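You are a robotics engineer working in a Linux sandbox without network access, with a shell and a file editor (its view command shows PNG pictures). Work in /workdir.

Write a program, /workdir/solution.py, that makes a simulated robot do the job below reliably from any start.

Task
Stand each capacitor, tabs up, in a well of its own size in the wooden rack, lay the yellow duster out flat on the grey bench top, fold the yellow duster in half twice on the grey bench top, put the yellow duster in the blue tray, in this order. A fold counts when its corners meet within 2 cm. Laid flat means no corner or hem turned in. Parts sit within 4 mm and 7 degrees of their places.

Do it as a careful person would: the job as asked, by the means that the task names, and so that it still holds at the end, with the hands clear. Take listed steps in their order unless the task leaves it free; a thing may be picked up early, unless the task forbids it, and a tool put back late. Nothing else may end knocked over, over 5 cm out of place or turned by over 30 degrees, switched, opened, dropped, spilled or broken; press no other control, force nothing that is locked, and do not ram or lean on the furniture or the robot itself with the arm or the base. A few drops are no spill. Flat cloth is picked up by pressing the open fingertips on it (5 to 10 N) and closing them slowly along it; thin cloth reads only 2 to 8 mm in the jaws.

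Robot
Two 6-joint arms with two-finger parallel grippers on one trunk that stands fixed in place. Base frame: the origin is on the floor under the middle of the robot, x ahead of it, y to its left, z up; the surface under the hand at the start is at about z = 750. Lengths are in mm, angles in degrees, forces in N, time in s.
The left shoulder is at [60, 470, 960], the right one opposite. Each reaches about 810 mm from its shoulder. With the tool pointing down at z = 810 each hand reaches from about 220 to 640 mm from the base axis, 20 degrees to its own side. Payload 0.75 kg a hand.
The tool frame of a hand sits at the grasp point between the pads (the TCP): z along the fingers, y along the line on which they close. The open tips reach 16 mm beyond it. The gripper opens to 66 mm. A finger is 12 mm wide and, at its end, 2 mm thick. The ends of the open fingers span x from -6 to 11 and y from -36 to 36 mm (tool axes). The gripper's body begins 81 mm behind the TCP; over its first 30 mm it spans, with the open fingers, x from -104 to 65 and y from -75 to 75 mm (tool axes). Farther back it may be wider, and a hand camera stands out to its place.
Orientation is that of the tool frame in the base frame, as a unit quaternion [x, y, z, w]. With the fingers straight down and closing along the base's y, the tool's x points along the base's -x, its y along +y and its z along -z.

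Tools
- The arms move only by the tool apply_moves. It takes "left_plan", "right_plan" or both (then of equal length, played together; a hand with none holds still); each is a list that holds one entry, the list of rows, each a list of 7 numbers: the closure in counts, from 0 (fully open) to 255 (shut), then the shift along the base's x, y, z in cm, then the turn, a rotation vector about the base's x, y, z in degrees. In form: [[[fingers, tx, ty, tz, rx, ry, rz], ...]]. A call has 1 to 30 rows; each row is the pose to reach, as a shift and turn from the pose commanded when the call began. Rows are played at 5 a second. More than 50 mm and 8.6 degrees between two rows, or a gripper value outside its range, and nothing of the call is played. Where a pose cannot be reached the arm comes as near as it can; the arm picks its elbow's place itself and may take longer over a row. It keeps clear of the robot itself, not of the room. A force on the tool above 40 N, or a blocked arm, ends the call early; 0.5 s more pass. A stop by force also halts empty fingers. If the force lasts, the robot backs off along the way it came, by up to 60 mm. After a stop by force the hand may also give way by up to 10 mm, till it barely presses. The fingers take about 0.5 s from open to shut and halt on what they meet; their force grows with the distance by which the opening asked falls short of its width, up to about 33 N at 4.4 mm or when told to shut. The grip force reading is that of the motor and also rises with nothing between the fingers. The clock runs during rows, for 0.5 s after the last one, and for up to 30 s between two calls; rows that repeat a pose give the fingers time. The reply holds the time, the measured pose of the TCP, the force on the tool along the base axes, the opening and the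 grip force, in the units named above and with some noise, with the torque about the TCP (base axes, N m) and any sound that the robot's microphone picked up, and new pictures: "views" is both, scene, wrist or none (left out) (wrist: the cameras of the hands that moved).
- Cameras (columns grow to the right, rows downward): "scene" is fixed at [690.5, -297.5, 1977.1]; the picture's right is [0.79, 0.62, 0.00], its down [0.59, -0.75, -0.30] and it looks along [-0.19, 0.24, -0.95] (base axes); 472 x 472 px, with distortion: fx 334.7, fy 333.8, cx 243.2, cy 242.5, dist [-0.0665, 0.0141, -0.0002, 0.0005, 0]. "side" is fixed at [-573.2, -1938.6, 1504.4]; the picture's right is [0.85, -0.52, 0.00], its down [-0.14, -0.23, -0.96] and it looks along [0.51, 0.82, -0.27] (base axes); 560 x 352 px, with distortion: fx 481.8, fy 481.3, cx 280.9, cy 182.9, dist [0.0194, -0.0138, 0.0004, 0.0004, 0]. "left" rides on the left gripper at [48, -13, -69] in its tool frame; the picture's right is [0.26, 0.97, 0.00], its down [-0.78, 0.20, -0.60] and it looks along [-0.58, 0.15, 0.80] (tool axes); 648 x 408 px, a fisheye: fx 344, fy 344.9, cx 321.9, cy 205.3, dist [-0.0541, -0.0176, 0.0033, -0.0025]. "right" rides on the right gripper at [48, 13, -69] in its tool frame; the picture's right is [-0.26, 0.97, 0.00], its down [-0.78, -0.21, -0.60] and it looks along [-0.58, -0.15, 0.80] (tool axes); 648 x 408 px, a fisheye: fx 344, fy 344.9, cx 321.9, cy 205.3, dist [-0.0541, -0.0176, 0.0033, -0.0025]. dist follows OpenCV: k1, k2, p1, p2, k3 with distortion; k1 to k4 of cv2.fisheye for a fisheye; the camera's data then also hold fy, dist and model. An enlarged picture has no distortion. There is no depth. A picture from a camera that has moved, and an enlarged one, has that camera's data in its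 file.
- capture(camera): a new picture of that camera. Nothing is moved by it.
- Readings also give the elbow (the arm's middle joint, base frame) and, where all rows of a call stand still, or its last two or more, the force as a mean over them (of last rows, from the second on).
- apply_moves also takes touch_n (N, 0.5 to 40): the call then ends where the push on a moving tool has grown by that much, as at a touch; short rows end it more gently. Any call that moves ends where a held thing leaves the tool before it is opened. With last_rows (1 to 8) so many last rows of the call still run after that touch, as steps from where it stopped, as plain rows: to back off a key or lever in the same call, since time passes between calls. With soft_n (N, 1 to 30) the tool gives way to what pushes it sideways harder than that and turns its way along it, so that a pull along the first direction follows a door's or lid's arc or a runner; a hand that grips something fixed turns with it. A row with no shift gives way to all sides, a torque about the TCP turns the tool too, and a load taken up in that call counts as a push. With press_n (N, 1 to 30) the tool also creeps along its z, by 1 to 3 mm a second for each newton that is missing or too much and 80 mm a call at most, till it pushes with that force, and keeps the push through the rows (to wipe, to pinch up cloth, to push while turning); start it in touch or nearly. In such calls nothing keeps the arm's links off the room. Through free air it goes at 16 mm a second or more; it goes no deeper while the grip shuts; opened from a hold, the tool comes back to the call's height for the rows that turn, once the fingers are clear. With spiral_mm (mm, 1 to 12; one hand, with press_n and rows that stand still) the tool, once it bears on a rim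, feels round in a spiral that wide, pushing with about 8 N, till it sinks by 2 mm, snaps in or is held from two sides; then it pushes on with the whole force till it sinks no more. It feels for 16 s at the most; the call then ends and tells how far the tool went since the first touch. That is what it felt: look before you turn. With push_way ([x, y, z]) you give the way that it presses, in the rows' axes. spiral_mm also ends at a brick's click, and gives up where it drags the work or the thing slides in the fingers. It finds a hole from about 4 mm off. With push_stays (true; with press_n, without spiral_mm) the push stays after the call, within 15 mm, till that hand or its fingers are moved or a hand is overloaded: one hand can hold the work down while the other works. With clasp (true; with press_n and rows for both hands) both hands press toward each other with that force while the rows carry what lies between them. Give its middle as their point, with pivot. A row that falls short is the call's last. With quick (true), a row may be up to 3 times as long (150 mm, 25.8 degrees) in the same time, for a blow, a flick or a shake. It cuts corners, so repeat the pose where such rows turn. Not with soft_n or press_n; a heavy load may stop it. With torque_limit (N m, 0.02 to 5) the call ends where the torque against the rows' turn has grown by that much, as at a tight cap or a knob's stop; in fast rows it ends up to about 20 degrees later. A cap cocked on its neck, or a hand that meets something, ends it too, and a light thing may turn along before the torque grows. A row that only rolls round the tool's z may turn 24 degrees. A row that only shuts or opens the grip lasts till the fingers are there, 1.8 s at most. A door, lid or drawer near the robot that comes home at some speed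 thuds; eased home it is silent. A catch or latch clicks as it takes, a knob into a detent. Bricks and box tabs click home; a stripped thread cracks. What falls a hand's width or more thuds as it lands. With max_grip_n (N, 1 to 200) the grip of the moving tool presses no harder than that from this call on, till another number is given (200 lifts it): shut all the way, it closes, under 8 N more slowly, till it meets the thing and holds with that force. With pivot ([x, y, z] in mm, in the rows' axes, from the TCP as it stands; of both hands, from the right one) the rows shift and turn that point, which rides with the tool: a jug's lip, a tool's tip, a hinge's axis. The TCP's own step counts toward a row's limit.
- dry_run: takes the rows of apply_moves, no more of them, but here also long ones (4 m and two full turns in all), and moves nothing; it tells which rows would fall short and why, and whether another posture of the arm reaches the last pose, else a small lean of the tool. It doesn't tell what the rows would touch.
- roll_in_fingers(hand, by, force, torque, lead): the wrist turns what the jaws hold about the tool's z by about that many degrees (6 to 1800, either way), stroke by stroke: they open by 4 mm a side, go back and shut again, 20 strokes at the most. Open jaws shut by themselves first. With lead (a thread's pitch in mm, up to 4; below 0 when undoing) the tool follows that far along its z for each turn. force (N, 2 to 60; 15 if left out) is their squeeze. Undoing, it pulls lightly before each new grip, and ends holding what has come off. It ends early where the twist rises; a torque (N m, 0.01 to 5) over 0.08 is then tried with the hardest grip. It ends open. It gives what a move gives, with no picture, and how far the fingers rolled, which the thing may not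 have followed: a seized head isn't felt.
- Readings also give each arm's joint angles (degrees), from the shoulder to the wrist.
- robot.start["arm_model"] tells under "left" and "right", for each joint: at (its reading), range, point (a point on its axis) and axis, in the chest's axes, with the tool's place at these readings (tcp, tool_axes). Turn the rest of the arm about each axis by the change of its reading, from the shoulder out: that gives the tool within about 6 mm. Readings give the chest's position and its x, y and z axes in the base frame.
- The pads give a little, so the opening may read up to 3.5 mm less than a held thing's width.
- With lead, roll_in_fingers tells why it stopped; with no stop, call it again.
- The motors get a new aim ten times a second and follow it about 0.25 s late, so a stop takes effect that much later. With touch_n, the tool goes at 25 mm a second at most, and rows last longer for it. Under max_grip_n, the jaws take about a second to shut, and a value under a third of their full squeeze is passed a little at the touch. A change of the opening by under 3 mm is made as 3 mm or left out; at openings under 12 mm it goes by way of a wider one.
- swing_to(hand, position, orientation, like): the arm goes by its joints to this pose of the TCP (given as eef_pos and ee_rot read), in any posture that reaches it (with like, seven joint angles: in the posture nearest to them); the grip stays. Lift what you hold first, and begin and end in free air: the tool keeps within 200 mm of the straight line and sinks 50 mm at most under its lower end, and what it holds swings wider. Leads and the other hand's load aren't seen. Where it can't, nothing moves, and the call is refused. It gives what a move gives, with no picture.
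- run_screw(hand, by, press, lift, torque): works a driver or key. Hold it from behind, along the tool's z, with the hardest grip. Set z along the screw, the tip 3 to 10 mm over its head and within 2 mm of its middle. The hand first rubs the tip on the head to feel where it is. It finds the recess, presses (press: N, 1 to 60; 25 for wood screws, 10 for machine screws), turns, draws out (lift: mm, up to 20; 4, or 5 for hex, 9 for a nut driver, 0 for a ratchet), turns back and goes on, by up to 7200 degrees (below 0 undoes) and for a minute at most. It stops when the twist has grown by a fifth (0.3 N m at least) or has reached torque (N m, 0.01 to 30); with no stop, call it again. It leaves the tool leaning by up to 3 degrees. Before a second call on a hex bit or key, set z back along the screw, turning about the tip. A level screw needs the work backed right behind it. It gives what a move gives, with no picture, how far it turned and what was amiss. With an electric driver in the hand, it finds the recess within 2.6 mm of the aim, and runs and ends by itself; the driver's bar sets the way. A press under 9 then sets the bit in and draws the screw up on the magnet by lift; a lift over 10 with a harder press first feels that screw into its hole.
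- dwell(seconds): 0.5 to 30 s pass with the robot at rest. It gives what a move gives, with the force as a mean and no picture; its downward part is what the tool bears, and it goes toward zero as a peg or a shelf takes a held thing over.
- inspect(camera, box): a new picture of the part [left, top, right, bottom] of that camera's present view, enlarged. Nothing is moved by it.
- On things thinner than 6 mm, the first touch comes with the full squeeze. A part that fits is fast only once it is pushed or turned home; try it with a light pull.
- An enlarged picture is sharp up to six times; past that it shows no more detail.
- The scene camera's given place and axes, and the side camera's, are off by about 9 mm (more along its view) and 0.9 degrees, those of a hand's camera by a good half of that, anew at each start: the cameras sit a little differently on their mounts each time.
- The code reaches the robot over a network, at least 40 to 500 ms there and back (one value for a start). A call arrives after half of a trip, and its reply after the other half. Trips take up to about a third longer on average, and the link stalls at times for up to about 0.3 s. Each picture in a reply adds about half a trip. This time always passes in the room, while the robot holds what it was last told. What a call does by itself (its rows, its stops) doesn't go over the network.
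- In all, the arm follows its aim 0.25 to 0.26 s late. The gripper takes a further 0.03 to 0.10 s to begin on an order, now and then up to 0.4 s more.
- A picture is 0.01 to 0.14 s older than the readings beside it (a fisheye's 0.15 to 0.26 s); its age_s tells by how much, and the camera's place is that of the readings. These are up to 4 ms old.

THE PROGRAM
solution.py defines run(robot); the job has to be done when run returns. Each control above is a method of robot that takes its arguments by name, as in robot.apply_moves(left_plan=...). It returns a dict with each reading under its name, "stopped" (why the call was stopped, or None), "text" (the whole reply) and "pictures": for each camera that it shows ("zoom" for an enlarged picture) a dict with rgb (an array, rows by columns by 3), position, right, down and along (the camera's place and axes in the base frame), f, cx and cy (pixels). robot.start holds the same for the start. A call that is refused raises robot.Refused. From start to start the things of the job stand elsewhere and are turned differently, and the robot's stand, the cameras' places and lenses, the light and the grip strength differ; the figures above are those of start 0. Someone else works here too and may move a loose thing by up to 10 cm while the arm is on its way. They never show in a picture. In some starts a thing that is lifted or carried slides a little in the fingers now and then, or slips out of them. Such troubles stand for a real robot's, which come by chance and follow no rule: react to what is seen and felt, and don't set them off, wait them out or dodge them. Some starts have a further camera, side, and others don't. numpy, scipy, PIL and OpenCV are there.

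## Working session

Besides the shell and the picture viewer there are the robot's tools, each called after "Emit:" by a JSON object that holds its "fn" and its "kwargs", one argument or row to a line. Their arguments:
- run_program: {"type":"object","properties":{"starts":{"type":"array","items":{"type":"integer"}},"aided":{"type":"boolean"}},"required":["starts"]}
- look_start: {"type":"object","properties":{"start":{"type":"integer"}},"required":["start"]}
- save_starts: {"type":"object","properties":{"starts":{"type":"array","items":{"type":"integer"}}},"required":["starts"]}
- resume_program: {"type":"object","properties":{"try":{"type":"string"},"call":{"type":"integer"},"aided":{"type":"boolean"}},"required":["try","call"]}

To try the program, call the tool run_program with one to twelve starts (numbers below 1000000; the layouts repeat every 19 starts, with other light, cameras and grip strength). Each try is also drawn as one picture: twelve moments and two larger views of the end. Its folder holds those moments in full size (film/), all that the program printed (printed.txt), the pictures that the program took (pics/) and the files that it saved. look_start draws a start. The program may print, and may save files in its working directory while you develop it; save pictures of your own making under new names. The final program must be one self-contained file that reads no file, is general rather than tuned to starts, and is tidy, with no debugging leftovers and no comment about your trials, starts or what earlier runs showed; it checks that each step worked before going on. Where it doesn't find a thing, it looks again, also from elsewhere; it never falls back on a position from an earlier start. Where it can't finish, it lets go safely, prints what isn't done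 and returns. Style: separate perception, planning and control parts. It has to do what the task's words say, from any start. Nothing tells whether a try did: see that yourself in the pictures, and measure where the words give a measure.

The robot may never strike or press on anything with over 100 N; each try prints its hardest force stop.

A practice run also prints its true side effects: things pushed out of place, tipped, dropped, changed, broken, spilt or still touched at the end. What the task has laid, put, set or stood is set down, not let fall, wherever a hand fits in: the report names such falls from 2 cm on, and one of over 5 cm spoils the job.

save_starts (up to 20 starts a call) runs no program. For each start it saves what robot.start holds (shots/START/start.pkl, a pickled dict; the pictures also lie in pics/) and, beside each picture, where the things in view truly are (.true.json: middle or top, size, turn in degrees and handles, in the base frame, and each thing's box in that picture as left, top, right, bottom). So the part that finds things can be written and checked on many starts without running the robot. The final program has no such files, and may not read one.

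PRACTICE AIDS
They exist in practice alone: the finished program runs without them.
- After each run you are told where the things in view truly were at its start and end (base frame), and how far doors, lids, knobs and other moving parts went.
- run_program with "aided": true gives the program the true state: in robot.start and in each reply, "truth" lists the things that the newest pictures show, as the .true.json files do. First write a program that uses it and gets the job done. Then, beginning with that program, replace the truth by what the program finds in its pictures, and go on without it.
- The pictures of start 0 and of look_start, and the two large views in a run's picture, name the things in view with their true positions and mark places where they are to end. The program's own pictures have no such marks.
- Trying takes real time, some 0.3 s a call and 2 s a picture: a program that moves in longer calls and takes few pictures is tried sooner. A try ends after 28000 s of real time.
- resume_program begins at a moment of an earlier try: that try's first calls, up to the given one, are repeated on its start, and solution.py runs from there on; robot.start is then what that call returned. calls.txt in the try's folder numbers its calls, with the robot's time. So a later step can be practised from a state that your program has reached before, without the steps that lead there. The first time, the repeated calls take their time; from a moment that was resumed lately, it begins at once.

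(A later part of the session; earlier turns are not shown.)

```bash
cd /workdir && cat src/a_head.py src/b_geometry.py src/h_control.py
```

```text
"""Rack the capacitors, lay the duster out flat, fold it twice and put it in the tray.

Parts of this file: geometry, perception, calibration, planning, control, and the job itself.
Lengths are in mm. Angles are in radians unless a name or a comment says degrees. Poses are 4 x 4 matrices.
"""
import copy
import itertools
from dataclasses import dataclass, field

import cv2
import numpy as np
from scipy.ndimage import map_coordinates
from scipy.optimize import least_squares
from scipy.spatial.transform import Rotation

BENCH_Z = 750.0
BENCH_SIZE = np.array([680.0, 1040.0])
WALL_GAP = 15.0                              # between the bench's left edge and the wall
RACK_SIZE = np.array([230.0, 130.0, 28.0])
RACK_TOP_Z = BENCH_Z + RACK_SIZE[2]
LABEL_SIZE, LABEL_Y = (26.0, 9.0), -55.6     # the coloured mark before each pair of wells
WELL_DEPTH = 20.0
WELL_PLAY = 0.3                              # a well's radius less that of its capacitor
TRAY_SIZE = np.array([280.0, 230.0, 30.0])
TRAY_FLOOR_Z = BENCH_Z + 4.0
CARD_SIZE = np.array([193.0, 420.0, 265.0])  # the instruction card, which stands like a tent
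CARD_RIDGE = 135.0                           # behind its front foot
DUSTER_SIZE = np.array([380.0, 280.0])
CHECK, STRIPE = 47.0, 8.0                    # the duster's pattern: each check has a stripe along two of its sides
CLOTH_Z = BENCH_Z + 1.5
TAB_HEIGHT = 9.0
TIP_REACH = 16.0                             # of the fingertips beyond the TCP
FULL_OPENING = 66.0
PAD = np.array([2.0, 0.0, 8.0])              # where the fingers bear on a rigid thing, in the tool frame
TIP = np.array([2.0, 0.0, TIP_REACH])        # between the fingers' ends, in the tool frame
UP = np.array([0.0, 0.0, 1.0])


@dataclass(frozen=True)
class Kind:
    """A size of capacitor, and the place of its two wells along the rack."""
    name: str
    radius: float
    height: float
    lid: float                               # radius of the dark disc that bears the tabs
    well_x: float


KINDS = (Kind('blue', 12.5, 55.0, 10.2, -87.5), Kind('white', 15.0, 62.0, 12.7, -33.5),
         Kind('silver', 17.5, 70.0, 15.2, 24.5), Kind('black', 20.0, 76.7, 20.0, 86.5))
WELLS = tuple((kind, np.array([kind.well_x, y, 0.0])) for kind in KINDS for y in (35.5, -22.5))


class Trouble(Exception):
    """A step could not be done."""


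# ======================================================================================================
# Geometry
# ======================================================================================================

def unit(vector):
    vector = np.asarray(vector, float)
    return vector / (np.linalg.norm(vector, axis=-1, keepdims=True) + 1e-12)


def turn(rotation_vector):
    return cv2.Rodrigues(np.asarray(rotation_vector, float))[0]


def turn_vector(matrix):
    return Rotation.from_matrix(matrix).as_rotvec()


def nearest_turn(matrix):
    u, _, vt = np.linalg.svd(np.asarray(matrix, float))
    return u @ vt


def make_pose(position=(0, 0, 0), axes=np.eye(3)):
    pose = np.eye(4)
    pose[:3, :3], pose[:3, 3] = axes, position
    return pose


def small_pose(change):
    """The pose of a shift (mm) and a rotation vector (degrees)."""
    return make_pose(change[:3], turn(np.radians(change[3:6])))


def pose_change(pose):
    return np.r_[pose[:3, 3], np.degrees(turn_vector(pose[:3, :3]))]


def level_pose(x, y, z, yaw):
    return make_pose((x, y, z), turn((0, 0, yaw)))


def yaw_of(pose):
    return np.arctan2(pose[1, 0], pose[0, 0])


def inverse(pose):
    return make_pose(-pose[:3, :3].T @ pose[:3, 3], pose[:3, :3].T)


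def carry(pose, points):
    return np.asarray(points, float) @ pose[:3, :3].T + pose[:3, 3]


def shifted(pose, shift):
    return make_pose(pose[:3, 3] + shift, pose[:3, :3])


def lifted(pose, height):
    return shifted(pose, height * UP)


def blend(first, second, share):
    swing = turn_vector(second[:3, :3] @ first[:3, :3].T)
    return make_pose(first[:3, 3] + share * (second[:3, 3] - first[:3, 3]), turn(share * swing) @ first[:3, :3])


def tool_axes(yaw=0.0, lean=0.0, roll=0.0):
    """Fingers down with the camera facing `yaw`, the tips swung forward by `lean` and to the left by `roll` (degrees)."""
    yaw, lean, roll = np.radians([yaw, lean, roll])
    return turn((0, 0, yaw)) @ turn((0, -lean, 0)) @ turn((roll, 0, 0)) @ np.diag([-1.0, 1.0, -1.0])


def heading(angle):
    return np.stack([np.cos(angle), np.sin(angle), np.zeros_like(angle)], -1)


def bearing(vector):
    return np.arctan2(vector[1], vector[0])


def wrapped(angle, period=2 * np.pi):
    return (angle + period / 2) % period - period / 2


def at_height(points, z):
    points = np.asarray(points, float)
    return np.concatenate([points[..., :2], np.broadcast_to(z, points.shape[:-1])[..., None]], -1)


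def flat_distance(first, second):
    return np.linalg.norm(np.asarray(first)[..., :2] - np.asarray(second)[..., :2], axis=-1)


def box_corners(size):
    """The four corners of a rectangle about the origin, anticlockwise."""
    return np.array([[1, 1, 0], [-1, 1, 0], [-1, -1, 0], [1, -1, 0]]) * np.r_[size[:2], 0] / 2


def outside(gaps):
    """Signed distance from a solid, given the distances past each of its perpendicular faces."""
    return np.linalg.norm(np.maximum(gaps, 0), axis=-1) + np.minimum(gaps.max(-1), 0)


class View:
    """A picture and the camera that took it; `pose` has the picture's right, down and along as its axes."""

    def __init__(self, picture):
        self.rgb = np.asarray(picture['rgb'], np.float32)
        axes = nearest_turn(np.array([picture['right'], picture['down'], picture['along']]).T)
        self.pose = make_pose(picture['position'], axes)
        self.focal = np.array([picture['f'], picture.get('fy', picture['f'])])
        self.centre = np.array([picture['cx'], picture['cy']])
        self.model = picture.get('model')
        self.dist = np.asarray(picture.get('dist', ()), float)
        self.size = np.array(self.rgb.shape[1::-1])

    @property
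    def position(self):
        return self.pose[:3, 3]

    def placed(self, pose):
        view = copy.copy(self)
        view.pose = pose
        return view

    def _distort(self, local):
        k = self.dist
        if self.model == 'fisheye':
            radius = np.hypot(local[..., 0], local[..., 1]) + 1e-9
            angle = np.arctan2(radius, local[..., 2])
            a2 = np.minimum(angle, 1.25) ** 2
            return local[..., :2] * (angle * (1 + a2 * (k[0] + a2 * (k[1] + a2 * (k[2] + a2 * k[3])))) / radius)[..., None]
        flat = local[..., :2] / np.maximum(local[..., 2:], 1e-3)
        if self.model is None:
            return flat
        x, y = flat[..., 0], flat[..., 1]
        r2 = np.minimum(x * x + y * y, 2.0)
        gain = 1 + r2 * (k[0] + r2 * (k[1] + r2 * k[4]))
        return np.stack([x * gain + 2 * k[2] * x * y + k[3] * (r2 + 2 * x * x),
                         y * gain + k[2] * (r2 + 2 * y * y) + 2 * k[3] * x * y], -1)

    def project(self, points):
        local = (np.asarray(points, float) - self.position) @ self.pose[:3, :3]
        return self._distort(local) * self.focal + self.centre

    def rays(self, pixels):
        wanted = (np.asarray(pixels, float) - self.centre) / self.focal
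        guess = wanted.copy()
        for _ in range(12):
            if self.model == 'fisheye':
                angle = np.linalg.norm(guess, axis=-1, keepdims=True) + 1e-9
                local = np.concatenate([guess / angle * np.sin(angle), np.cos(angle)], -1)
            else:
                local = at_height(guess, 1.0)
            guess = guess + wanted - self._distort(local)
        return unit(local) @ self.pose[:3, :3].T

    def on_level(self, pixels, z):
        rays = self.rays(pixels)
        return self.position + rays * ((z - self.position[2]) / np.minimum(rays[..., 2], -1e-3))[..., None]

    def shows(self, points, margin=2):
        pixels = self.project(points)
        return np.all((pixels >= margin) & (pixels <= self.size - 1 - margin), -1)

    def sample(self, points, image=None):
        """The image's values at a two-dimensional array of points; zero outside of the picture."""
        pixels = np.clip(self.project(points), -9, 9999).astype(np.float32)
        image = self.rgb if image is None else np.asarray(image, np.float32)
        return cv2.remap(image, pixels[..., 0], pixels[..., 1], cv2.INTER_LINEAR)

    def covered_by(self, points):
        """Mask of the picture's part within the outline of these points."""
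        mask = np.zeros(self.rgb.shape[:2], np.uint8)
        pixels = np.clip(self.project(points), -5000, 5000).reshape(-1, 2)
        cv2.fillConvexPoly(mask, cv2.convexHull(np.round(pixels).astype(np.int32)), 1)
        return mask > 0

    def box_round(self, points, least=40):
        """A square part of the picture that holds these points, as far as it can."""
        pixels = np.clip(self.project(points).reshape(-1, 2), 0, self.size)
        half = np.clip(np.ptp(pixels, axis=0).max() / 2, least, self.size.min() / 2 - 1)
        middle = np.clip((pixels.min(0) + pixels.max(0)) / 2, half, self.size - half)
        return [int(value) for value in np.r_[middle - half, middle + half]]


class Grid:
    """A level raster of points; columns run along its own x and rows along its own y."""

    def __init__(self, pose, size, step):
        self.pose, self.step = pose, step
        self.half = np.round(np.asarray(size[:2], float) / 2 / step)
        x, y = np.meshgrid(*(np.arange(-half, half + 1) * step for half in self.half))
        self.local = np.stack([x, y, np.zeros_like(x)], -1)
        self.points = carry(pose, self.local)

    def point(self, cells):
        return carry(self.pose, at_height((np.asarray(cells, float) - self.half) * self.step, 0.0))

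    def cell(self, points):
        return carry(inverse(self.pose), points)[..., :2] / self.step + self.half


class Chain:
    """The six moving joints of an arm, as the robot describes them."""
    JOINTS = [0, 1, 3, 4, 5, 6]

    def __init__(self, model, chest):
        self.zero = np.radians(np.array(model['at'])[self.JOINTS])
        self.limits = np.radians(np.array(model['range'])[self.JOINTS])
        self.points = np.array(model['point'])[self.JOINTS] + chest
        self.axes = unit(np.array(model['axis'])[self.JOINTS])
        self.tool = make_pose(np.array(model['tcp']) + chest, nearest_turn(np.array(model['tool_axes']).T))
        self.shoulder = self.points[1]

    def forward(self, joints):
        """The tool's pose, the Jacobian and a point on each joint's axis."""
        pose, axes, points = np.eye(4), np.empty((6, 3)), np.empty((6, 3))
        for i in range(6):
            axes[i], points[i] = pose[:3, :3] @ self.axes[i], carry(pose, self.points[i])
            swing = turn(self.axes[i] * (joints[i] - self.zero[i]))
            pose = pose @ make_pose(self.points[i] - swing @ self.points[i], swing)
        pose = pose @ self.tool
        return pose, np.vstack([np.cross(axes, pose[:3, 3] - points).T, axes.T]), points

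    def pose(self, joints):
        return self.forward(joints)[0]

    def weight_torques(self, joints):
        """Roughly what each joint bears of the arm's own weight (N m)."""
        _, jacobian, points = self.forward(joints)
        links = ((1, 1.3, (points[1] + points[2]) / 2), (2, 1.2, (points[2] + points[4]) / 2),
                 (3, 0.6, points[4]), (4, 1.0, points[5]))
        torques = np.zeros(6)
        for last, mass, middle in links:
            moments = np.cross((middle - points[:last + 1]) / 1000, -9.81 * mass * UP)
            torques[:last + 1] += np.sum(moments * jacobian[3:, :last + 1].T, 1)
        return torques

    def backward(self, pose, seed):
        """The joints near `seed` that give this pose, or None."""
        joints = np.array(seed, float)
        for _ in range(40):
            reached, jacobian, _ = self.forward(joints)
            miss = np.r_[pose[:3, 3] - reached[:3, 3], 200 * turn_vector(pose[:3, :3] @ reached[:3, :3].T)]
            if np.abs(miss).max() < 0.02:
                return joints
            jacobian[3:] *= 200
            step = np.linalg.solve(jacobian.T @ jacobian + 4 * np.eye(6), jacobian.T @ miss)
            joints += step * min(1.0, 0.4 / np.abs(step).max())
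        return None

    def direct(self, pose):
        """The joints for this pose with the elbow up and the wrist bent down, or None; limits aren't checked."""
        wrist = carry(pose @ inverse(self.tool), self.points[4])
        upper, fore = self.points[2] - self.shoulder, self.points[4] - self.points[2]
        lengths = np.linalg.norm(upper), np.linalg.norm(fore), np.linalg.norm(wrist - self.shoulder)
        if not 60 < lengths[2] < lengths[0] + lengths[1] - 1:
            return None

        def slopes(a, b, reach):
            rise = np.arcsin(reach[2] / np.linalg.norm(reach))
            c = np.linalg.norm(reach)
            return rise + np.arccos((a * a + c * c - b * b) / (2 * a * c)), np.arccos((a * a + b * b - c * c) / (2 * a * b))

        was, now = self.points[4] - self.shoulder, wrist - self.shoulder
        (raised_was, bend_was), (raised, bend) = slopes(*lengths[:2], was), slopes(*lengths[:2], now)
        joints = self.zero.copy()
        joints[:3] += [wrapped(bearing(now) - bearing(was)) * self.axes[0, 2], raised_was - raised, bend_was - bend]
        joints[3:] = 0.0
        straight, jacobian, _ = self.forward(joints)
        roll, pitch, spin = jacobian[3:, 3:].T
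        frame = np.array([roll, pitch, np.cross(roll, pitch)]).T
        wanted = nearest_turn(frame.T @ pose[:3, :3] @ straight[:3, :3].T @ frame)
        bent = np.arccos(np.clip(wanted[0, 0], -1, 1))
        joints[3:] = (np.arctan2(wanted[1, 0], -wanted[2, 0]), bent,
                      np.arctan2(wanted[0, 1], wanted[0, 2]) * np.sign(roll @ spin))
        return self.backward(pose, joints)

    def margin(self, joints):
        """How far the nearest joint is from its limit."""
        return min(np.min(joints - self.limits[:, 0]), np.min(self.limits[:, 1] - joints))



# ======================================================================================================
# Control
# ======================================================================================================

ROW_TIME, MOST_ROWS = 0.2, 30
ROW_SHIFT, ROW_TURN = 48.0, np.radians(8.3)
STIFFNESS = np.array([43.0, 265.0, 227.0, 10.0, 37.0, 10.4])  # of the joints, in N m per radian


class Friction:
    """Learns how far from its aim each joint comes to rest: it sags under its load and drags against its motion."""

    def __init__(self):
        # For each joint, in degrees: offset, sag per N m, drag, drag per N m.
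        self.terms = np.array([[0, 0, 0.12, 0], [0, 0.11, 0.2, 0.075], [0, 0.05, 0.15, 0.06]] + [[0, 0, 0.25, 0]] * 3)
        self.spread = np.tile(np.diag(np.array([0.15, 0.04, 0.1, 0.02]) ** 2), (6, 1, 1))

    @staticmethod
    def _factors(torques, ways):
        return np.stack([np.ones(6), torques, -ways, -ways * np.abs(torques)], 1)

    def lag(self, torques, ways):
        return np.radians(np.sum(self._factors(torques, ways) * self.terms, 1))

    def learn(self, torques, ways, lag, travel):
        """Takes in the lag of those joints that came to rest after moving."""
        misses = np.degrees(lag - self.lag(torques, ways))
        for i, factors in enumerate(self._factors(torques, ways)):
            if abs(ways[i]) > 0.9 and abs(misses[i]) < 1.5:
                self.spread[i] += np.diag([1.0, 0, 0.3, 0]) * (0.02 + 0.002 * min(np.degrees(travel), 30)) ** 2
                gain = self.spread[i] @ factors / (factors @ self.spread[i] @ factors + 0.06 ** 2)
                self.terms[i] += gain * misses[i]
                self.terms[i, 2:] = np.maximum(self.terms[i, 2:], 0.0)
                self.spread[i] -= np.outer(gain, factors @ self.spread[i])

    def expect_new_load(self):
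        self.spread[:, 0, 0] += np.array([0, 0.3, 0.2, 0.1, 0.2, 0]) ** 2


class Arm:
    """What is known of one arm: its readings, the pose that it was last told, and its grip."""

    def __init__(self, side, start):
        self.side = side
        self.model, self.friction = ArmModel(side, start), Friction()
        self.frame = View(start['pictures'][side])
        self.bench_colour = bench_colour(self.frame)
        self.command = None
        self.closure = 0.0
        self.read(start)

    def read(self, reply):
        joints = np.radians(np.array(reply[self.side + '_joint angles'])[Chain.JOINTS])
        pose, jacobian, _ = self.model.chain.forward(joints)
        miss, shifts = reply[self.side + '_eef_pos'] - pose[:3, 3], jacobian[:3]
        self.joints = joints + shifts.T @ np.linalg.solve(shifts @ shifts.T + 150 ** 2 * np.eye(3), miss)
        self.opening = reply[self.side + '_gripper_width']
        self.grip_force = reply[self.side + '_gripper_force']

    @property
    def pose(self):
        return self.model.tool(self.joints)

    @property
    def position(self):
        return self.pose[:3, 3]

    def joints_along(self, poses):
        track, joints = [], self.joints
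        for pose in poses:
            joints = self.model.joints_for(pose, joints)
            if joints is None or self.model.chain.margin(joints) < np.radians(1):
                raise Trouble(f'the {self.side} arm does not reach {np.round(pose[:3, 3])}')
            track.append(joints)
        return np.array(track)

    def aims_along(self, track):
        """Joint aims that make up for sag and drag, and the way in which each joint moves last."""
        aims, ways, former = [], np.zeros(6), self.joints
        for joints in track:
            step = joints - former
            ways = np.where(np.abs(step) > np.radians(0.015), np.sign(step), ways)
            former = np.where(np.abs(step) > np.radians(0.015), joints, former)
            aims.append(joints - self.friction.lag(self.model.chain.weight_torques(joints), ways))
        return aims, ways

    def resting_aim(self, joints):
        """The aim under which the joints stay where they are without creeping."""
        return joints - self.friction.lag(self.model.chain.weight_torques(joints), np.zeros(6))

    def pressing_aim(self, joints, force):
        """The aim under which the fingertips, held up at these joints, press down with this force."""
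        pose, jacobian, _ = self.model.chain.forward(joints)
        torques = -force * (jacobian[:3].T + np.cross(jacobian[3:].T, pose[:3, :3] @ TIP)) @ UP / 1000
        lag = self.friction.lag(self.model.chain.weight_torques(joints), np.clip(torques / 0.3, -1, 1))
        return joints + torques / STIFFNESS - lag

    def row(self, command, closure):
        swing = turn_vector(command[:3, :3] @ self.command[:3, :3].T)
        return [float(value) for value in np.r_[closure, (command[:3, 3] - self.command[:3, 3]) / 10, np.degrees(swing)]]


def closure_for(opening):
    return float(np.clip(255 * (1 - opening / FULL_OPENING), 0, 255))


def separation(first, second):
    """Distance and angle between two poses."""
    return np.linalg.norm(first[:3, 3] - second[:3, 3]), np.linalg.norm(turn_vector(first[:3, :3] @ second[:3, :3].T))


def timed_rows(routes, speed, spin):
    """The poses, row by row, along routes of equally many poses, played together with a gentle start and end."""
    legs = np.array([[separation(a, b) for a, b in zip(route, route[1:])] for route in routes]).max(0)
    ends = np.r_[0, np.cumsum(np.maximum(legs[:, 0] / speed, np.degrees(legs[:, 1]) / spin) + 1e-6)]
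    count = int(np.ceil(ends[-1] / ROW_TIME + (0.9 if ends[-1] > 0.05 else 0)))
    paces = np.minimum(1.0, np.minimum(np.arange(1, count + 1), np.arange(count, 0, -1)) / 2)
    marks = np.interp(np.cumsum(paces) / paces.sum() * ends[-1], ends, np.arange(len(ends)))
    spots = [(min(int(mark), len(legs) - 1), mark - min(int(mark), len(legs) - 1)) for mark in marks]
    return [[blend(route[leg], route[leg + 1], share) for leg, share in spots] for route in routes]


def within_row_limits(starts, commands):
    """The rows of commands for several arms, with more put in wherever a step would be too long."""
    rows, former = [], starts
    for row in zip(*commands):
        steps = np.array([separation(a, b) for a, b in zip(former, row)]) / (ROW_SHIFT, ROW_TURN)
        parts = int(steps.max()) + 1
        rows += [[blend(a, b, (i + 1) / parts) for a, b in zip(former, row)] for i in range(parts)]
        former = row
    return rows


class Rig:
    """The robot's two arms and its cameras. Poses are true ones, as far as the arms' models know."""

    def __init__(self, robot):
        self.robot = robot
        self.left, self.right = self.arms = tuple(Arm(side, robot.start) for side in ('left', 'right'))
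        scene = View(robot.start['pictures']['scene'])
        self.scene_pose, self.scene_given, self.scene_colour = scene.pose, scene.pose, bench_colour(scene)
        self.scene_frame = scene

    def _call(self, control, **arguments):
        reply = getattr(self.robot, control)(**arguments)
        if 'left_joint angles' in reply:
            for arm in self.arms:
                arm.read(reply)
        return reply

    def _swing(self, arm, joints):
        command = arm.model.chain.pose(arm.resting_aim(joints))
        reply = self._call('swing_to', hand=arm.side, position=command[:3, 3].tolist(),
                           orientation=Rotation.from_matrix(command[:3, :3]).as_quat().tolist(),
                           like=np.insert(np.degrees(joints), 2, 0.0).tolist())
        arm.command = None if reply['stopped'] else command

    def know_command(self, arm):
        """Rows count from the pose last told, which a stop or a press changes; a swing on the spot sets it anew."""
        for _ in range(3):
            if arm.command is None:
                self._swing(arm, arm.joints)
        if arm.command is None:
            raise Trouble(f'the {arm.side} arm is held up')

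    def _play(self, arms, rows, closures=None, **options):
        """Plays rows of commands; gives the last reply."""
        calls = -(-len(rows) // MOST_ROWS)
        for part in np.array_split(np.arange(len(rows)), calls):
            plans = {arm.side + '_plan': [[arm.row(rows[k][i], arm.closure if closures is None else closures[k][i])
                                           for k in part]] for i, arm in enumerate(arms)}
            reply = self._call('apply_moves', **plans, **options)
            for i, arm in enumerate(arms):
                arm.command = None if reply['stopped'] else rows[part[-1]][i]
            if reply['stopped']:
                break
        return reply

    def move(self, routes, speed=160.0, spin=36.0, free=True):
        """Takes each arm through its list of poses; with `free` nothing is to hold the hands back."""
        arms = list(routes)
        for arm in arms:
            self.know_command(arm)
        timed = timed_rows([[arm.pose] + list(routes[arm]) for arm in arms], speed, spin)
        tracks = [arm.joints_along(poses) for arm, poses in zip(arms, timed)]
        plans = [arm.aims_along(track) for arm, track in zip(arms, tracks)]
        commands = [[arm.model.chain.pose(aim) for aim in aims + [aims[-1], arm.resting_aim(track[-1])]]
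                    for arm, track, (aims, _) in zip(arms, tracks, plans)]
        before = [arm.joints for arm in arms]
        reply = self._play(arms, within_row_limits([arm.command for arm in arms], commands))
        if reply['stopped']:
            raise Trouble(reply['stopped'])
        for arm, track, (aims, ways), was in zip(arms, tracks, plans, before):
            if np.abs(arm.joints - track[-1]).max() > np.radians(1.4 if free else 4.0):
                arm.command = None                # the robot has changed the order, to keep clear of itself
            elif free:
                moved = np.abs(arm.joints - was) > np.radians(0.08)
                arm.friction.learn(arm.model.chain.weight_torques(arm.joints), ways * moved,
                                   arm.joints - aims[-1], np.abs(track[-1] - was).max())

    def go(self, arm, *poses, **manner):
        self.move({arm: poses}, **manner)

    def settle(self, arm, pose, tolerance=0.5, tries=4):
        """Corrects the hand's pose till it is within `tolerance` mm."""
        for _ in range(tries):
            distance, angle = separation(arm.pose, pose)
            if distance + 60 * angle < tolerance:
                return
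            self.go(arm, pose, speed=60)

    def press(self, routes, force, openings=None):
        """Takes the fingertips through these poses, one to a row, pressing down with this force.

        `openings` holds the grips' opening for each row.
        """
        arms = list(routes)
        for arm in arms:
            self.know_command(arm)
        commands = [[arm.model.chain.pose(arm.pressing_aim(joints, force)) for joints in arm.joints_along(routes[arm])] for arm in arms]
        closures = None if openings is None else [[closure_for(opening)] * len(arms) for opening in openings]
        for arm in arms if closures else ():
            arm.closure = closures[-1][0]
        self._play(arms, list(zip(*commands)), closures)

    def grip(self, openings, rows=1, **options):
        """Sets the openings of the hands, which stand still, over so many rows."""
        arms = list(openings)
        for arm in arms:
            self.know_command(arm)
        closures = np.linspace([arm.closure for arm in arms], [closure_for(openings[arm]) for arm in arms], rows + 1)[1:]
        for arm, closure in zip(arms, closures[-1]):
            arm.closure = closure
        self._play(arms, [[arm.command for arm in arms]] * rows, closures, **options)

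    def look(self, arm, points=None):
        """A picture from a hand's camera, enlarged round `points` if they are given."""
        if points is None:
            view = View(self._call('capture', camera=arm.side)['pictures'][arm.side])
            arm.bench_colour = bench_colour(view, arm.bench_colour)
            arm.joints = arm.model.joints_behind(view, arm.joints)
            pose = arm.pose @ arm.model.seat
        else:
            box = arm.frame.placed(arm.pose @ arm.model.seat).box_round(points)
            view = View(self._call('inspect', camera=arm.side, box=box)['pictures']['zoom'])
            arm.bench_colour = bench_colour(view, arm.bench_colour)
            pose = arm.pose @ arm.model.seat @ inverse(arm.model.chain.pose(arm.joints) @ arm.model.mount) @ view.pose
        view.rgb *= GREY / arm.bench_colour
        return view.placed(pose)

    def overview(self, points=None):
        """A picture from the scene camera, enlarged round `points` if they are given."""
        if points is None:
            view = View(self._call('capture', camera='scene')['pictures']['scene'])
        else:
            box = self.scene_frame.placed(self.scene_pose).box_round(points)
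            view = View(self._call('inspect', camera='scene', box=box)['pictures']['zoom'])
        self.scene_colour = bench_colour(view, self.scene_colour)
        view.rgb *= GREY / self.scene_colour
        return view.placed(self.scene_pose @ inverse(self.scene_given) @ view.pose)
```

```bash
cd /workdir && cat src/c_perception.py src/d_capacitors.py
```

```text
# ======================================================================================================
# Perception: colours, edges, and the fixed things
# ======================================================================================================

GREY = 128.0                                  # pictures are balanced to show the bench at this level
FINGER_LEVEL = 90.0
FINGER_CORNER = np.array([7.0, 33.3, 16.0])   # of an open finger, in the tool frame


def bench_colour(view, former=None):
    """The colour in which this picture shows the bench top, or `former` if it shows too little of it."""
    colours = view.sample(Grid(level_pose(560, 115, BENCH_Z, 0), (600, 960), 6).points).reshape(-1, 3)
    colours = colours[colours.min(1) > 50] if former is None else view.rgb[::4, ::4].reshape(-1, 3)
    guess = np.array([0.99, 1.0, 0.92]) if former is None else former / former[1]
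    colours = colours[(colours[:, 1] > 70) & (colours[:, 1] < 225)]
    for tolerance in ((0.13, 0.06, 0.035) if former is None else (0.035,)):
        alike = colours[np.abs(colours / colours[:, 1:2] - guess).max(1) < tolerance]
        if len(alike) < 300:
            return guess * GREY if former is None else former
        colour = np.median(alike, 0)
        guess = colour / colour[1]
    return colour if former is None else former / former[1] * colour[1]


def ramp(value, low, high):
    return np.clip((value - low) / (high - low), 0, 1)


def shares(rgb):
    """Green and blue as shares of red."""
    return rgb[..., 1] / (rgb[..., 0] + 1), rgb[..., 2] / (rgb[..., 0] + 1)


def bright_wood(rgb):
    green, blue = shares(rgb)
    return ramp(rgb[..., 0], 95, 135) * ramp(-np.abs(blue - 0.53), -0.2, -0.12) * ramp(-np.abs(green - 0.77), -0.14, -0.08)


def bench_grey(rgb):
    level = rgb.mean(-1)
    return ramp(-np.ptp(rgb, axis=-1) / (level + 1), -0.075, -0.04) * ramp(level, 65, 90) * ramp(-level, -190, -165)


def blueness(rgb):
    return (rgb[..., 2] - rgb[..., 0]) / (rgb[..., 2] + rgb[..., 0] + 20)


def smooth(image, sigma):
    return cv2.GaussianBlur(np.asarray(image, np.float32), (0, 0), sigma)


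def softened(misses, scale):
    """Misses whose squares grow only slowly past `scale`, so that stray ones count little."""
    return np.sign(misses) * scale * np.sqrt(np.log1p((misses / scale) ** 2))


def values_at(image, pixels, outside=np.nan):
    where = [pixels[..., 1], pixels[..., 0]]
    if image.ndim == 2:
        return map_coordinates(np.asarray(image, np.float32), where, order=1, cval=outside)
    return np.stack([values_at(image[..., i], pixels, outside) for i in range(image.shape[2])], -1)


@dataclass
class Edges:
    """Where a picture shows the edges of a model."""
    pixels: np.ndarray
    normals: np.ndarray
    found: np.ndarray
    before: np.ndarray
    after: np.ndarray

    def misses(self, view, points):
        return np.sum((view.project(points[self.found]) - self.pixels[self.found]) * self.normals[self.found], 1)


def snap_to_edges(view, points, tangents, outwards, reach, step_of, least):
    """Searches `reach` mm across each model edge for the greatest `step_of(inner colour, outer colour)`."""
    pixels = view.project(points)
    along = unit(view.project(points + 0.3 * tangents) - pixels)
    normals = np.stack([along[:, 1], -along[:, 0]], 1)
    normals *= np.sign(np.sum(normals * (view.project(points + 0.3 * outwards) - pixels), 1))[:, None]
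    span = max(2.0, reach * view.focal[0] / np.median(np.linalg.norm(points - view.position, axis=1)))
    offsets = np.arange(-span - 1, span + 1.01, 0.25)
    profiles = values_at(smooth(view.rgb, 0.6), pixels[:, None] + offsets[:, None] * normals[:, None])
    inside = ~np.isnan(profiles).any((1, 2))
    profiles = np.nan_to_num(profiles)
    steps = step_of(profiles[:, :-8], profiles[:, 8:])
    best, rows = steps.argmax(1), np.arange(len(points))
    found = inside & (best > 0) & (best < steps.shape[1] - 1) & (steps[rows, best] > least)
    best = np.clip(best, 1, steps.shape[1] - 2)
    low, top, high = (steps[rows, best + i] for i in (-1, 0, 1))
    offset = offsets[best + 4] + 0.25 * np.clip(0.5 * (low - high) / (low - 2 * top + high - 1e-9), -1, 1)
    return Edges(pixels + offset[:, None] * normals, normals, found, profiles[rows, best], profiles[rows, best + 8])


def circle(radius, count):
    """Points, tangents and outward directions."""
    outwards = heading(np.arange(count) * 2 * np.pi / count)
    return radius * outwards, np.cross(UP, outwards), outwards


def outline(corners, spacing, trim):
    """Points, tangents and outward directions along the sides of an anticlockwise polygon."""
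    points, tangents = [], []
    for first, second in zip(corners, np.roll(corners, -1, 0)):
        lengths = np.arange(trim, np.linalg.norm(second - first) - trim, spacing)
        points.append(first + lengths[:, None] * unit(second - first))
        tangents.append(np.tile(unit(second - first), (len(lengths), 1)))
    tangents = np.vstack(tangents)
    return np.vstack(points), tangents, np.cross(tangents, UP)


def best_match(view, evidence, template, guess, span, yaws):
    """The level pose near `guess` at which `template`, a Grid with weights, gathers the most evidence."""
    grid, weights = template
    best = (-np.inf, None)
    for yaw in yaws:
        area = Grid(guess @ level_pose(0, 0, 0, yaw), 2 * grid.half * grid.step + 2 * span, grid.step)
        scores = cv2.matchTemplate(view.sample(area.points, evidence), weights.astype(np.float32), cv2.TM_CCORR)
        _, score, _, cell = cv2.minMaxLoc(scores)
        if score > best[0]:
            best = (score, make_pose(area.point(np.array(cell) + grid.half), area.pose[:3, :3]))
    return best[0] / np.abs(weights).sum(), best[1]


def within(points, size, grow=0.0):
    return np.all(np.abs(points[..., :2]) < np.asarray(size[:2]) / 2 + grow, -1)


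def rack_template(step):
    grid = Grid(np.eye(4), RACK_SIZE + 30, step)
    weights = np.where(within(grid.local, RACK_SIZE), 1.0, -1.0)
    for kind, centre in WELLS:
        weights[flat_distance(grid.local, centre) < kind.radius] = -2.0
    return grid, weights


def rack_edges():
    """Points, tangents and directions toward the wood, and what each lies on: a well, a label, the top or the foot."""
    parts = [(*circle(kind.radius + WELL_PLAY, 40), centre, 'well') for kind, centre in WELLS]
    parts += [(*outline(box_corners(LABEL_SIZE), 2.4, 1.7), (kind.well_x, LABEL_Y, 0), 'label') for kind in KINDS]
    points, tangents, outwards = outline(box_corners(RACK_SIZE), 5, 9)
    parts += [(points, tangents, -outwards, -drop * UP, name) for drop, name in ((0, 'top'), (RACK_SIZE[2] - 1, 'foot'))]
    return (np.vstack([part[0] + part[3] for part in parts]), np.vstack([part[1] for part in parts]),
            np.vstack([part[2] for part in parts]), np.concatenate([[part[4]] * len(part[0]) for part in parts]))


def wood_evidence(view, hidden):
    evidence = 2 * bright_wood(smooth(view.rgb, 0.7)) - 1
    return evidence if hidden is None else evidence * ~hidden


def search_rack(view, guess, span, turns, hidden=None):
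    """A rough pose of the rack's top within `span` mm and `turns` degrees of `guess`."""
    evidence = wood_evidence(view, hidden)
    _, rough = best_match(view, evidence, rack_template(4), guess, span, np.radians(np.arange(-turns, turns + 1, 4)))
    return best_match(view, evidence, rack_template(2), rough, 8, np.radians(np.arange(-3, 4)))[1]


def aim_at_rack(view, rack, hidden=None):
    """Where a rack of known pose seems to be to a camera that may be turned by some degrees."""
    sight = rack[:3, 3] - view.position
    distance, across = np.linalg.norm(sight), unit(np.cross(rack[:3, 1], sight))
    screen = make_pose(rack[:3, 3], np.array([across, np.cross(unit(sight), across), unit(sight)]).T)
    grid, (plan, weights) = Grid(np.eye(4), (270, 270), 1.5), rack_template(1)
    rays = carry(screen, grid.local) - view.position
    top = view.position + rays * ((rack[2, 3] - view.position[2]) / np.minimum(rays[..., 2:], -1))
    cells = plan.cell(carry(inverse(rack), top)).astype(np.float32)
    template = cv2.remap(weights.astype(np.float32), cells[..., 0], cells[..., 1], cv2.INTER_LINEAR)
    _, found = best_match(view, wood_evidence(view, hidden), (grid, template), screen, 0.14 * distance + 15, np.radians(np.arange(-8, 9, 2)))
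    swing = turn(np.cross(unit(sight), unit(found[:3, 3] - view.position))) @ found[:3, :3] @ screen[:3, :3].T
    return make_pose(view.position + swing @ sight, swing @ rack[:3, :3])


@dataclass
class Sighting:
    """The rack's pose as one picture shows it, the weight of each of its free parts, and how many edge points agree."""
    pose: np.ndarray
    information: np.ndarray
    support: int
    share: float

    @property
    def sure(self):
        return self.support >= 40 and self.share > 0.6 and np.linalg.eigvalsh(self.information)[0] > 0.2


def fit_rack(view, guess, level, hidden=None):
    """The pose of the rack's top from its edges, or None; with `level` it only shifts and turns on the bench."""
    points, tangents, woodward, parts = rack_edges()
    free = [0, 1, 5] if level else list(range(6))
    pose = guess

    def moved(change):
        full = np.zeros(6)
        full[free] = change[:-1]
        return pose @ small_pose(full)

    def toward_wood(before, after):
        return np.where((parts == 'well')[:, None], (after - before)[..., 0], ((after - before) @ (1.0, 0.0, -1.0)))

    for reach in (8, 5, 3.5, 2.2, 1.4):
        world, inwards = carry(pose, points), woodward @ pose[:3, :3].T
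        facing = np.sum(inwards * (world - view.position), 1) > 0
        shown = view.shows(world, 6) & np.select([parts == 'top', parts == 'foot'], [~facing, facing & level], True)
        if hidden is not None:
            shown &= values_at(hidden, view.project(world), 1) < 0.1
        edges = snap_to_edges(view, world, tangents @ pose[:3, :3].T, inwards, reach, toward_wood, 15)
        edges.found &= shown & (shares(edges.after)[1] < 0.78) & ((shares(edges.before)[1] < 0.8) | (parts != 'well'))
        if edges.found.sum() < 30:
            return None
        trust = np.where(parts == 'foot', 0.4, 1.0)[edges.found]
        fit = least_squares(lambda x: np.r_[trust * (edges.misses(view, carry(moved(x), points)) + x[-1]), 3 * x[-1], 0.01 * x],
                            np.zeros(len(free) + 1), loss='cauchy', f_scale=max(0.3, reach / 6))
        pose = moved(fit.x)
    support = int(np.sum(np.abs(fit.fun[:edges.found.sum()]) < 0.7))
    return Sighting(pose, np.linalg.inv(np.linalg.inv(fit.jac.T @ fit.jac)[:-1, :-1]), support, support / shown.sum())


def find_bench(view):
    """The pose of the bench top's middle."""
    points, _, outwards = outline(box_corners(BENCH_SIZE), 10, 10)
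    colours, grey = smooth(view.rgb, 0.7), bench_grey(smooth(view.rgb, 0.7))
    shifts = at_height(np.array(list(itertools.product(np.arange(420, 700, 3.0), np.arange(0, 230, 3.0)))), BENCH_Z)
    inner, outer = (shifts[:, None] + points + side * outwards for side in (-5, 5))
    contrast = ramp(np.linalg.norm(view.sample(inner, colours) - view.sample(outer, colours), axis=-1), 4, 45)
    return make_pose(shifts[np.argmax((contrast * view.sample(inner, grey) * view.shows(outer)).sum(1))])


def find_tray(view, guess, span, turns):
    """The pose of the middle of the tray's rim, or None."""
    grid = Grid(np.eye(4), TRAY_SIZE + 40, 4)
    weights = np.where(within(grid.local, TRAY_SIZE), 1.0, -1.0)
    evidence = 2 * ramp(blueness(view.rgb), 0.12, 0.25) - 1
    score, pose = best_match(view, evidence, (grid, weights), guess, span, np.radians(np.arange(-turns, turns + 1, 4)))
    if score < 0.15:
        return None
    points, tangents, outwards = outline(box_corners(TRAY_SIZE), 6, 25)
    for reach in (12, 6, 3):
        world, axes = carry(pose, points), pose[:3, :3].T
        edges = snap_to_edges(view, world, tangents @ axes, outwards @ axes, reach,
                              lambda inner, outer: blueness(inner) - blueness(outer), 0.08)
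        if edges.found.sum() < 30:
            return None
        # A wall that faces the camera hides the rim's outer edge, and ends at its own foot.
        facing = np.sum(outwards @ axes * (view.position - world), 1) > 0
        seen = points - np.outer(facing, TRAY_SIZE[2] * UP)
        fit = least_squares(lambda x: np.r_[edges.misses(view, carry(pose @ level_pose(x[0], x[1], 0, x[2] / 100),
                                                                      seen + x[3] * outwards)), 0.5 * x[3], 0.01 * x],
                            np.zeros(4), loss='cauchy', f_scale=0.7)
        pose = pose @ level_pose(fit.x[0], fit.x[1], 0, fit.x[2] / 100)
    return pose


def find_card(view, bench):
    """The pose of the middle of the instruction card's front foot, or None."""
    level = view.rgb.mean(-1)
    paper = ramp(level, 145, 180) * ramp(-np.ptp(view.rgb, axis=-1) / (level + 1), -0.25, -0.17)
    grey = bench_grey(smooth(view.rgb, 0.7))
    across, up = np.array([0, CARD_SIZE[1] / 2, 0]), np.array([CARD_RIDGE, 0, CARD_SIZE[2]])
    u, w = np.linspace(-0.97, 0.97, 28)[:, None], np.linspace(0.03, 0.5, 8)[:, None]
    inner = np.vstack([u * across + 0.015 * up, 0.975 * across + w * up, -0.975 * across + w * up])
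    outer = np.vstack([u * across - (10, 0, 0), 1.05 * across + w * up, -1.05 * across + w * up])

    def seen(poses, points, image):
        x, y, yaw = poses.T[:, :, None]
        return view.sample(np.stack([x + np.cos(yaw) * points[:, 0] - np.sin(yaw) * points[:, 1],
                                     y + np.sin(yaw) * points[:, 0] + np.cos(yaw) * points[:, 1],
                                     BENCH_Z + points[:, 2] + 0 * x], -1), image)

    best = np.r_[bench[:2, 3] + (100, 150), 0.0]
    for spans, steps in (((200, 300, 0.6), (5, 20, 0.04)), ((10, 40, 0.04), (2, 3, 0.01))):
        tries = best + np.array(list(itertools.product(*(np.arange(-a, a + b / 2, b) for a, b in zip(spans, steps)))))
        scores = np.concatenate([(seen(part, inner, paper) * seen(part, outer, grey)).mean(1)
                                 for part in np.array_split(tries, 8)])
        best = tries[scores.argmax()]
    return level_pose(best[0], best[1], BENCH_Z, best[2]) if scores.max() > 0.25 else None


def find_fingertips(views):
    """The pixels of the open fingers' two foremost corners; `views` are in the tool frame, before changing backgrounds."""
    view = views[0]
    brightest = np.max([smooth(each.rgb.max(-1), 0.6) for each in views], 0)
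    fine = cv2.resize(brightest, None, fx=4, fy=4, interpolation=cv2.INTER_LINEAR)
    dark = cv2.morphologyEx((fine < FINGER_LEVEL).astype(np.uint8), cv2.MORPH_OPEN, np.ones((3, 3)))
    _, parts = cv2.connectedComponents(dark)
    tips = []
    for side in (-1, 1):
        corner = FINGER_CORNER * (1, side, 1)
        root = np.round(4 * view.project(corner + (0, 12 * side, -22))).astype(int)
        near = parts[max(root[1] - 100, 0):root[1] + 100, max(root[0] - 100, 0):root[0] + 100]
        if not near.any():
            return None
        pixels = (np.argwhere(parts == np.bincount(near[near > 0]).argmax())[:, ::-1] - 1.5) / 4
        pixels = pixels[np.linalg.norm(pixels - view.project(corner), axis=1) < 70]
        if len(pixels) == 0:
            return None
        forward = unit(view.project(corner + (1, -0.8 * side, 1)) - view.project(corner))
        tips.append(pixels[np.argsort(pixels @ forward)[-8:]].mean(0))
    return np.array(tips)



# ======================================================================================================
# Perception: the capacitors
# ======================================================================================================

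@dataclass(eq=False)
class Capacitor:
    """`pose` has its origin in the middle of the foot and its z toward the tabs."""
    kind: Kind
    pose: np.ndarray
    well: int = None

    @property
    def foot(self):
        return self.pose[:3, 3]

    @property
    def lid(self):
        return carry(self.pose, self.kind.height * UP)

    @property
    def upright(self):
        return self.pose[2, 2] > 0.95

    def hull(self, grow=0.0):
        rim = circle(self.kind.radius + grow, 16)[0]
        tabs = rim / 2 + (self.kind.height + TAB_HEIGHT + grow) * UP
        return carry(self.pose, np.vstack([rim - grow * UP, rim + (self.kind.height + grow) * UP, tabs]))

    def distances(self, points):
        local, half = carry(inverse(self.pose), points), (self.kind.height + TAB_HEIGHT) / 2
        return outside(np.c_[np.hypot(local[:, 0], local[:, 1]) - self.kind.radius, np.abs(local[:, 2] - half) - half])


def capacitor_colours(view):
    """How much each pixel looks like a lid, and like each kind's sleeve."""
    rgb = smooth(view.rgb, 0.9)
    green, blue = shares(rgb)
    level, plain = rgb.mean(-1), ramp(blue, 0.56, 0.64)
    lid = ramp(-green, -0.965, -0.93) * ramp(-blue, -1.15, -1.08) * ramp(level, 30, 42) * ramp(-level, -145, -125)
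    tabs = cv2.morphologyEx(lid * plain, cv2.MORPH_CLOSE, cv2.getStructuringElement(cv2.MORPH_ELLIPSE, (11, 11)))
    colours = {'lid': np.maximum(lid * plain, tabs * (1 - plain)),
               'blue': ramp(blueness(rgb), 0.06, 0.2),
               'white': ramp(level, 125, 160) * ramp(blue, 0.7, 0.8) * ramp(-green, -0.99, -0.965),
               'black': ramp(-level, -62, -45) * plain}
    colours['silver'] = ramp(level, 55, 75) * ramp(blue, 0.7, 0.8) * (1 - colours['blue']) * (1 - colours['lid'])
    return colours


def standing_scores(view, colours, kind, grid, hidden):
    """How well a capacitor with its foot at each point of the grid fits the picture, and where that can be told."""
    def mean_over(image, height, inner, outer):
        offsets = np.linalg.norm(Grid(np.eye(4), (2 * outer, 2 * outer), grid.step).local, axis=-1)
        weights = (ramp(offsets - inner, -grid.step / 2, grid.step / 2) if inner else 1.0) * ramp(outer - offsets, -grid.step / 2, grid.step / 2)
        return cv2.filter2D(view.sample(grid.points + height * UP, image), -1, weights / weights.sum())

    lid, sleeve, radius = colours['lid'], colours[kind.name], kind.radius
    score = mean_over(lid, kind.height, 0, kind.lid - 0.5) - mean_over(lid, kind.height, kind.lid + 1, radius + 3)
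    body = np.maximum(lid, sleeve) - (colours['white'] if kind.name == 'silver' else 0)
    fits = np.mean([mean_over(body, share * kind.height, 0, radius - 2) for share in (0.15, 0.6)], 0)
    if kind.name != 'black':
        fits = (fits + mean_over(sleeve, kind.height, kind.lid + 0.5, radius - 0.3)) / 2
    return score * (0.3 + 0.7 * np.clip(fits, 0, 1)), mean_over(~hidden, kind.height, 0, radius) > 0.85


def find_standing(views, masks, area, size, kinds=KINDS, step=1.5):
    """Upright capacitors with their feet on the level of `area`, best first, each with its score."""
    grid, found = Grid(area, size, step), []
    colours = [capacitor_colours(view) for view in views]
    for kind in kinds:
        scores, seen = np.array([standing_scores(view, colour, kind, grid, mask)
                                 for view, colour, mask in zip(views, colours, masks)]).transpose(1, 0, 2, 3)
        score = ((scores * seen).sum(0) / np.maximum(seen.sum(0), min(len(views), 2))).astype(np.float32)
        peaks = np.argwhere((score == cv2.dilate(score, np.ones((9, 9)))) & (score > 0.2))
        found += [(score[row, column], Capacitor(kind, make_pose(grid.points[row, column]))) for row, column in peaks]
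    kept = []
    for score, each in sorted(found, key=lambda pair: -pair[0]):
        if all(flat_distance(each.foot, other.foot) > each.kind.radius + other.kind.radius - 2 for _, other in kept):
            kept.append((score, each))
    return kept


def capacitor_edges(capacitor, eye):
    """Points, tangents and outward directions of the lid's edge and of the body's outline, in the capacitor's frame."""
    kind, eye = capacitor.kind, carry(inverse(capacitor.pose), eye)
    points, tangents, outwards = circle(kind.lid, 48)
    lid = (points + kind.height * UP, tangents, outwards)
    spread = np.arccos(min(1.0, kind.radius / np.hypot(*eye[:2])))
    outwards = heading(bearing(eye) + spread * np.r_[np.linspace(-0.9, 0.9, 20), [-1.0] * 14, [1.0] * 14])
    heights = np.r_[[0.3] * 20, np.tile(np.linspace(3, kind.height - 8, 14), 2)]
    tangents = np.vstack([np.cross(UP, outwards[:20]), np.tile(UP, (28, 1))])
    return lid, (kind.radius * outwards + np.outer(heights, UP), tangents, outwards)


def edge_steps(kind):
    """How the colour steps outward at the lid's edge and at the body's outline."""
    def levels(colours):
        return np.log(colours + 25)

    def contrast(inner, outer):
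        return np.linalg.norm(levels(outer) - levels(inner), axis=-1)

    def bluer(inner, outer):
        return (levels(outer) - levels(inner)) @ (-1.0, 0.0, 1.0)

    def brighter(inner, outer):
        return (outer - inner)[..., 2] / 150

    return {'blue': bluer, 'black': contrast}.get(kind.name, brighter), contrast


def fit_standing(view, capacitor, hidden):
    """The foot of an upright capacitor from its edges, or None."""
    scale = view.focal[0] / np.linalg.norm(capacitor.lid - view.position)
    spreads, change = np.array([3.0, 3.0, 0.5, 0.2]), np.zeros(4)
    for reach in (2.0, 1.2, 0.8):
        pose = shifted(capacitor.pose, change[:3] * spreads[:3])
        lid, body = capacitor_edges(Capacitor(capacitor.kind, pose), view.position)
        edges = [snap_to_edges(view, carry(pose, points), tangents, outwards, reach, step, least)
                 for (points, tangents, outwards), step, least in zip((lid, body), edge_steps(capacitor.kind), (0.08, 0.15))]
        edges[1].found &= values_at(hidden, edges[1].pixels, 1) < 0.1
        if edges[0].found.sum() < 14:
            return None

        def misses(x):
            foot = capacitor.foot + x[:3] * spreads[:3]
            return np.r_[edges[0].misses(view, foot + lid[0] + x[3] * spreads[3] * lid[2]),
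                         edges[1].misses(view, foot + body[0])] / (0.3 + 0.1 * scale)

        change = least_squares(lambda x: np.r_[softened(misses(x), 1.2 * reach), 3 * x], change).x
    if np.sum(np.abs(misses(change)[:edges[0].found.sum()]) < 2.0) < 14:
        return None
    return capacitor.foot + change[:3] * spreads[:3]


class Hold:
    """How a capacitor lies in the fingers, and how it looked there when it was taken; views are in the tool frame."""

    def __init__(self, kind, pose, view, hidden):
        self.kind, self.taken, self.pose = kind, pose, pose
        disc = Grid(lifted(np.eye(4), kind.height), (2 * kind.radius, 2 * kind.radius), 1.0).points.reshape(-1, 3)
        outwards = np.tile(circle(1.0, 90)[0], (26, 1))
        body = kind.radius * outwards + np.outer(np.repeat(kind.height - 1.4 * np.arange(26), 90), UP)
        points = carry(pose, np.vstack([disc[np.hypot(disc[:, 0], disc[:, 1]) < kind.radius - 0.5], body]))
        normals = np.vstack([np.tile(UP, (len(points) - len(body), 1)), outwards]) @ pose[:3, :3].T
        shown = (np.sum(normals * unit(view.position - points), 1) > 0.3) & (values_at(hidden, view.project(points), 1) < 0.1)
        self.points, self.view = points[shown], view

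    @staticmethod
    def _detail(view, sigma):
        level = np.log(view.rgb.mean(-1) + 30)
        return np.clip(smooth(level, sigma) - smooth(level, 3 * sigma), -0.12, 0.12)

    def _likeness(self, view, changes, sigma):
        slides = np.array([make_pose(PAD) @ small_pose((x, 0, z, 0, swing, 0)) @ make_pose(-PAD) for x, z, swing in changes])
        points = self.points[::int(sigma)]
        was = self.view.sample(points[None], self._detail(self.view, sigma))[0]
        now = view.sample(np.einsum('nij,pj->npi', slides[:, :3, :3], points) + slides[:, None, :3, 3], self._detail(view, sigma))
        return unit(now - now.mean(1, keepdims=True)) @ unit(was - was.mean()), slides

    def update(self, view):
        """Takes in a new view; tells by how much the foot has moved in the fingers."""
        changes = np.array(list(itertools.product(np.arange(-9, 9.1, 1.5), np.arange(-4.5, 19, 1.5), np.arange(-24, 25, 4))))
        scores, _ = self._likeness(view, changes, 3.0)
        best = changes[np.argmax(scores - 0.006 * np.linalg.norm(changes * (1, 1, 0.5), axis=1))]
        changes = np.vstack([np.zeros(3), best + np.array(list(itertools.product(*[np.arange(-3, 4)] * 3))) * (0.4, 0.4, 1.0)])
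        scores, slides = self._likeness(view, changes, 1.3)
        pose = slides[scores.argmax() if scores.max() > max(0.45, scores[0] + 0.12) else 0] @ self.taken
        moved, self.pose = np.linalg.norm(pose[:3, 3] - self.pose[:3, 3]), pose
        return moved
```

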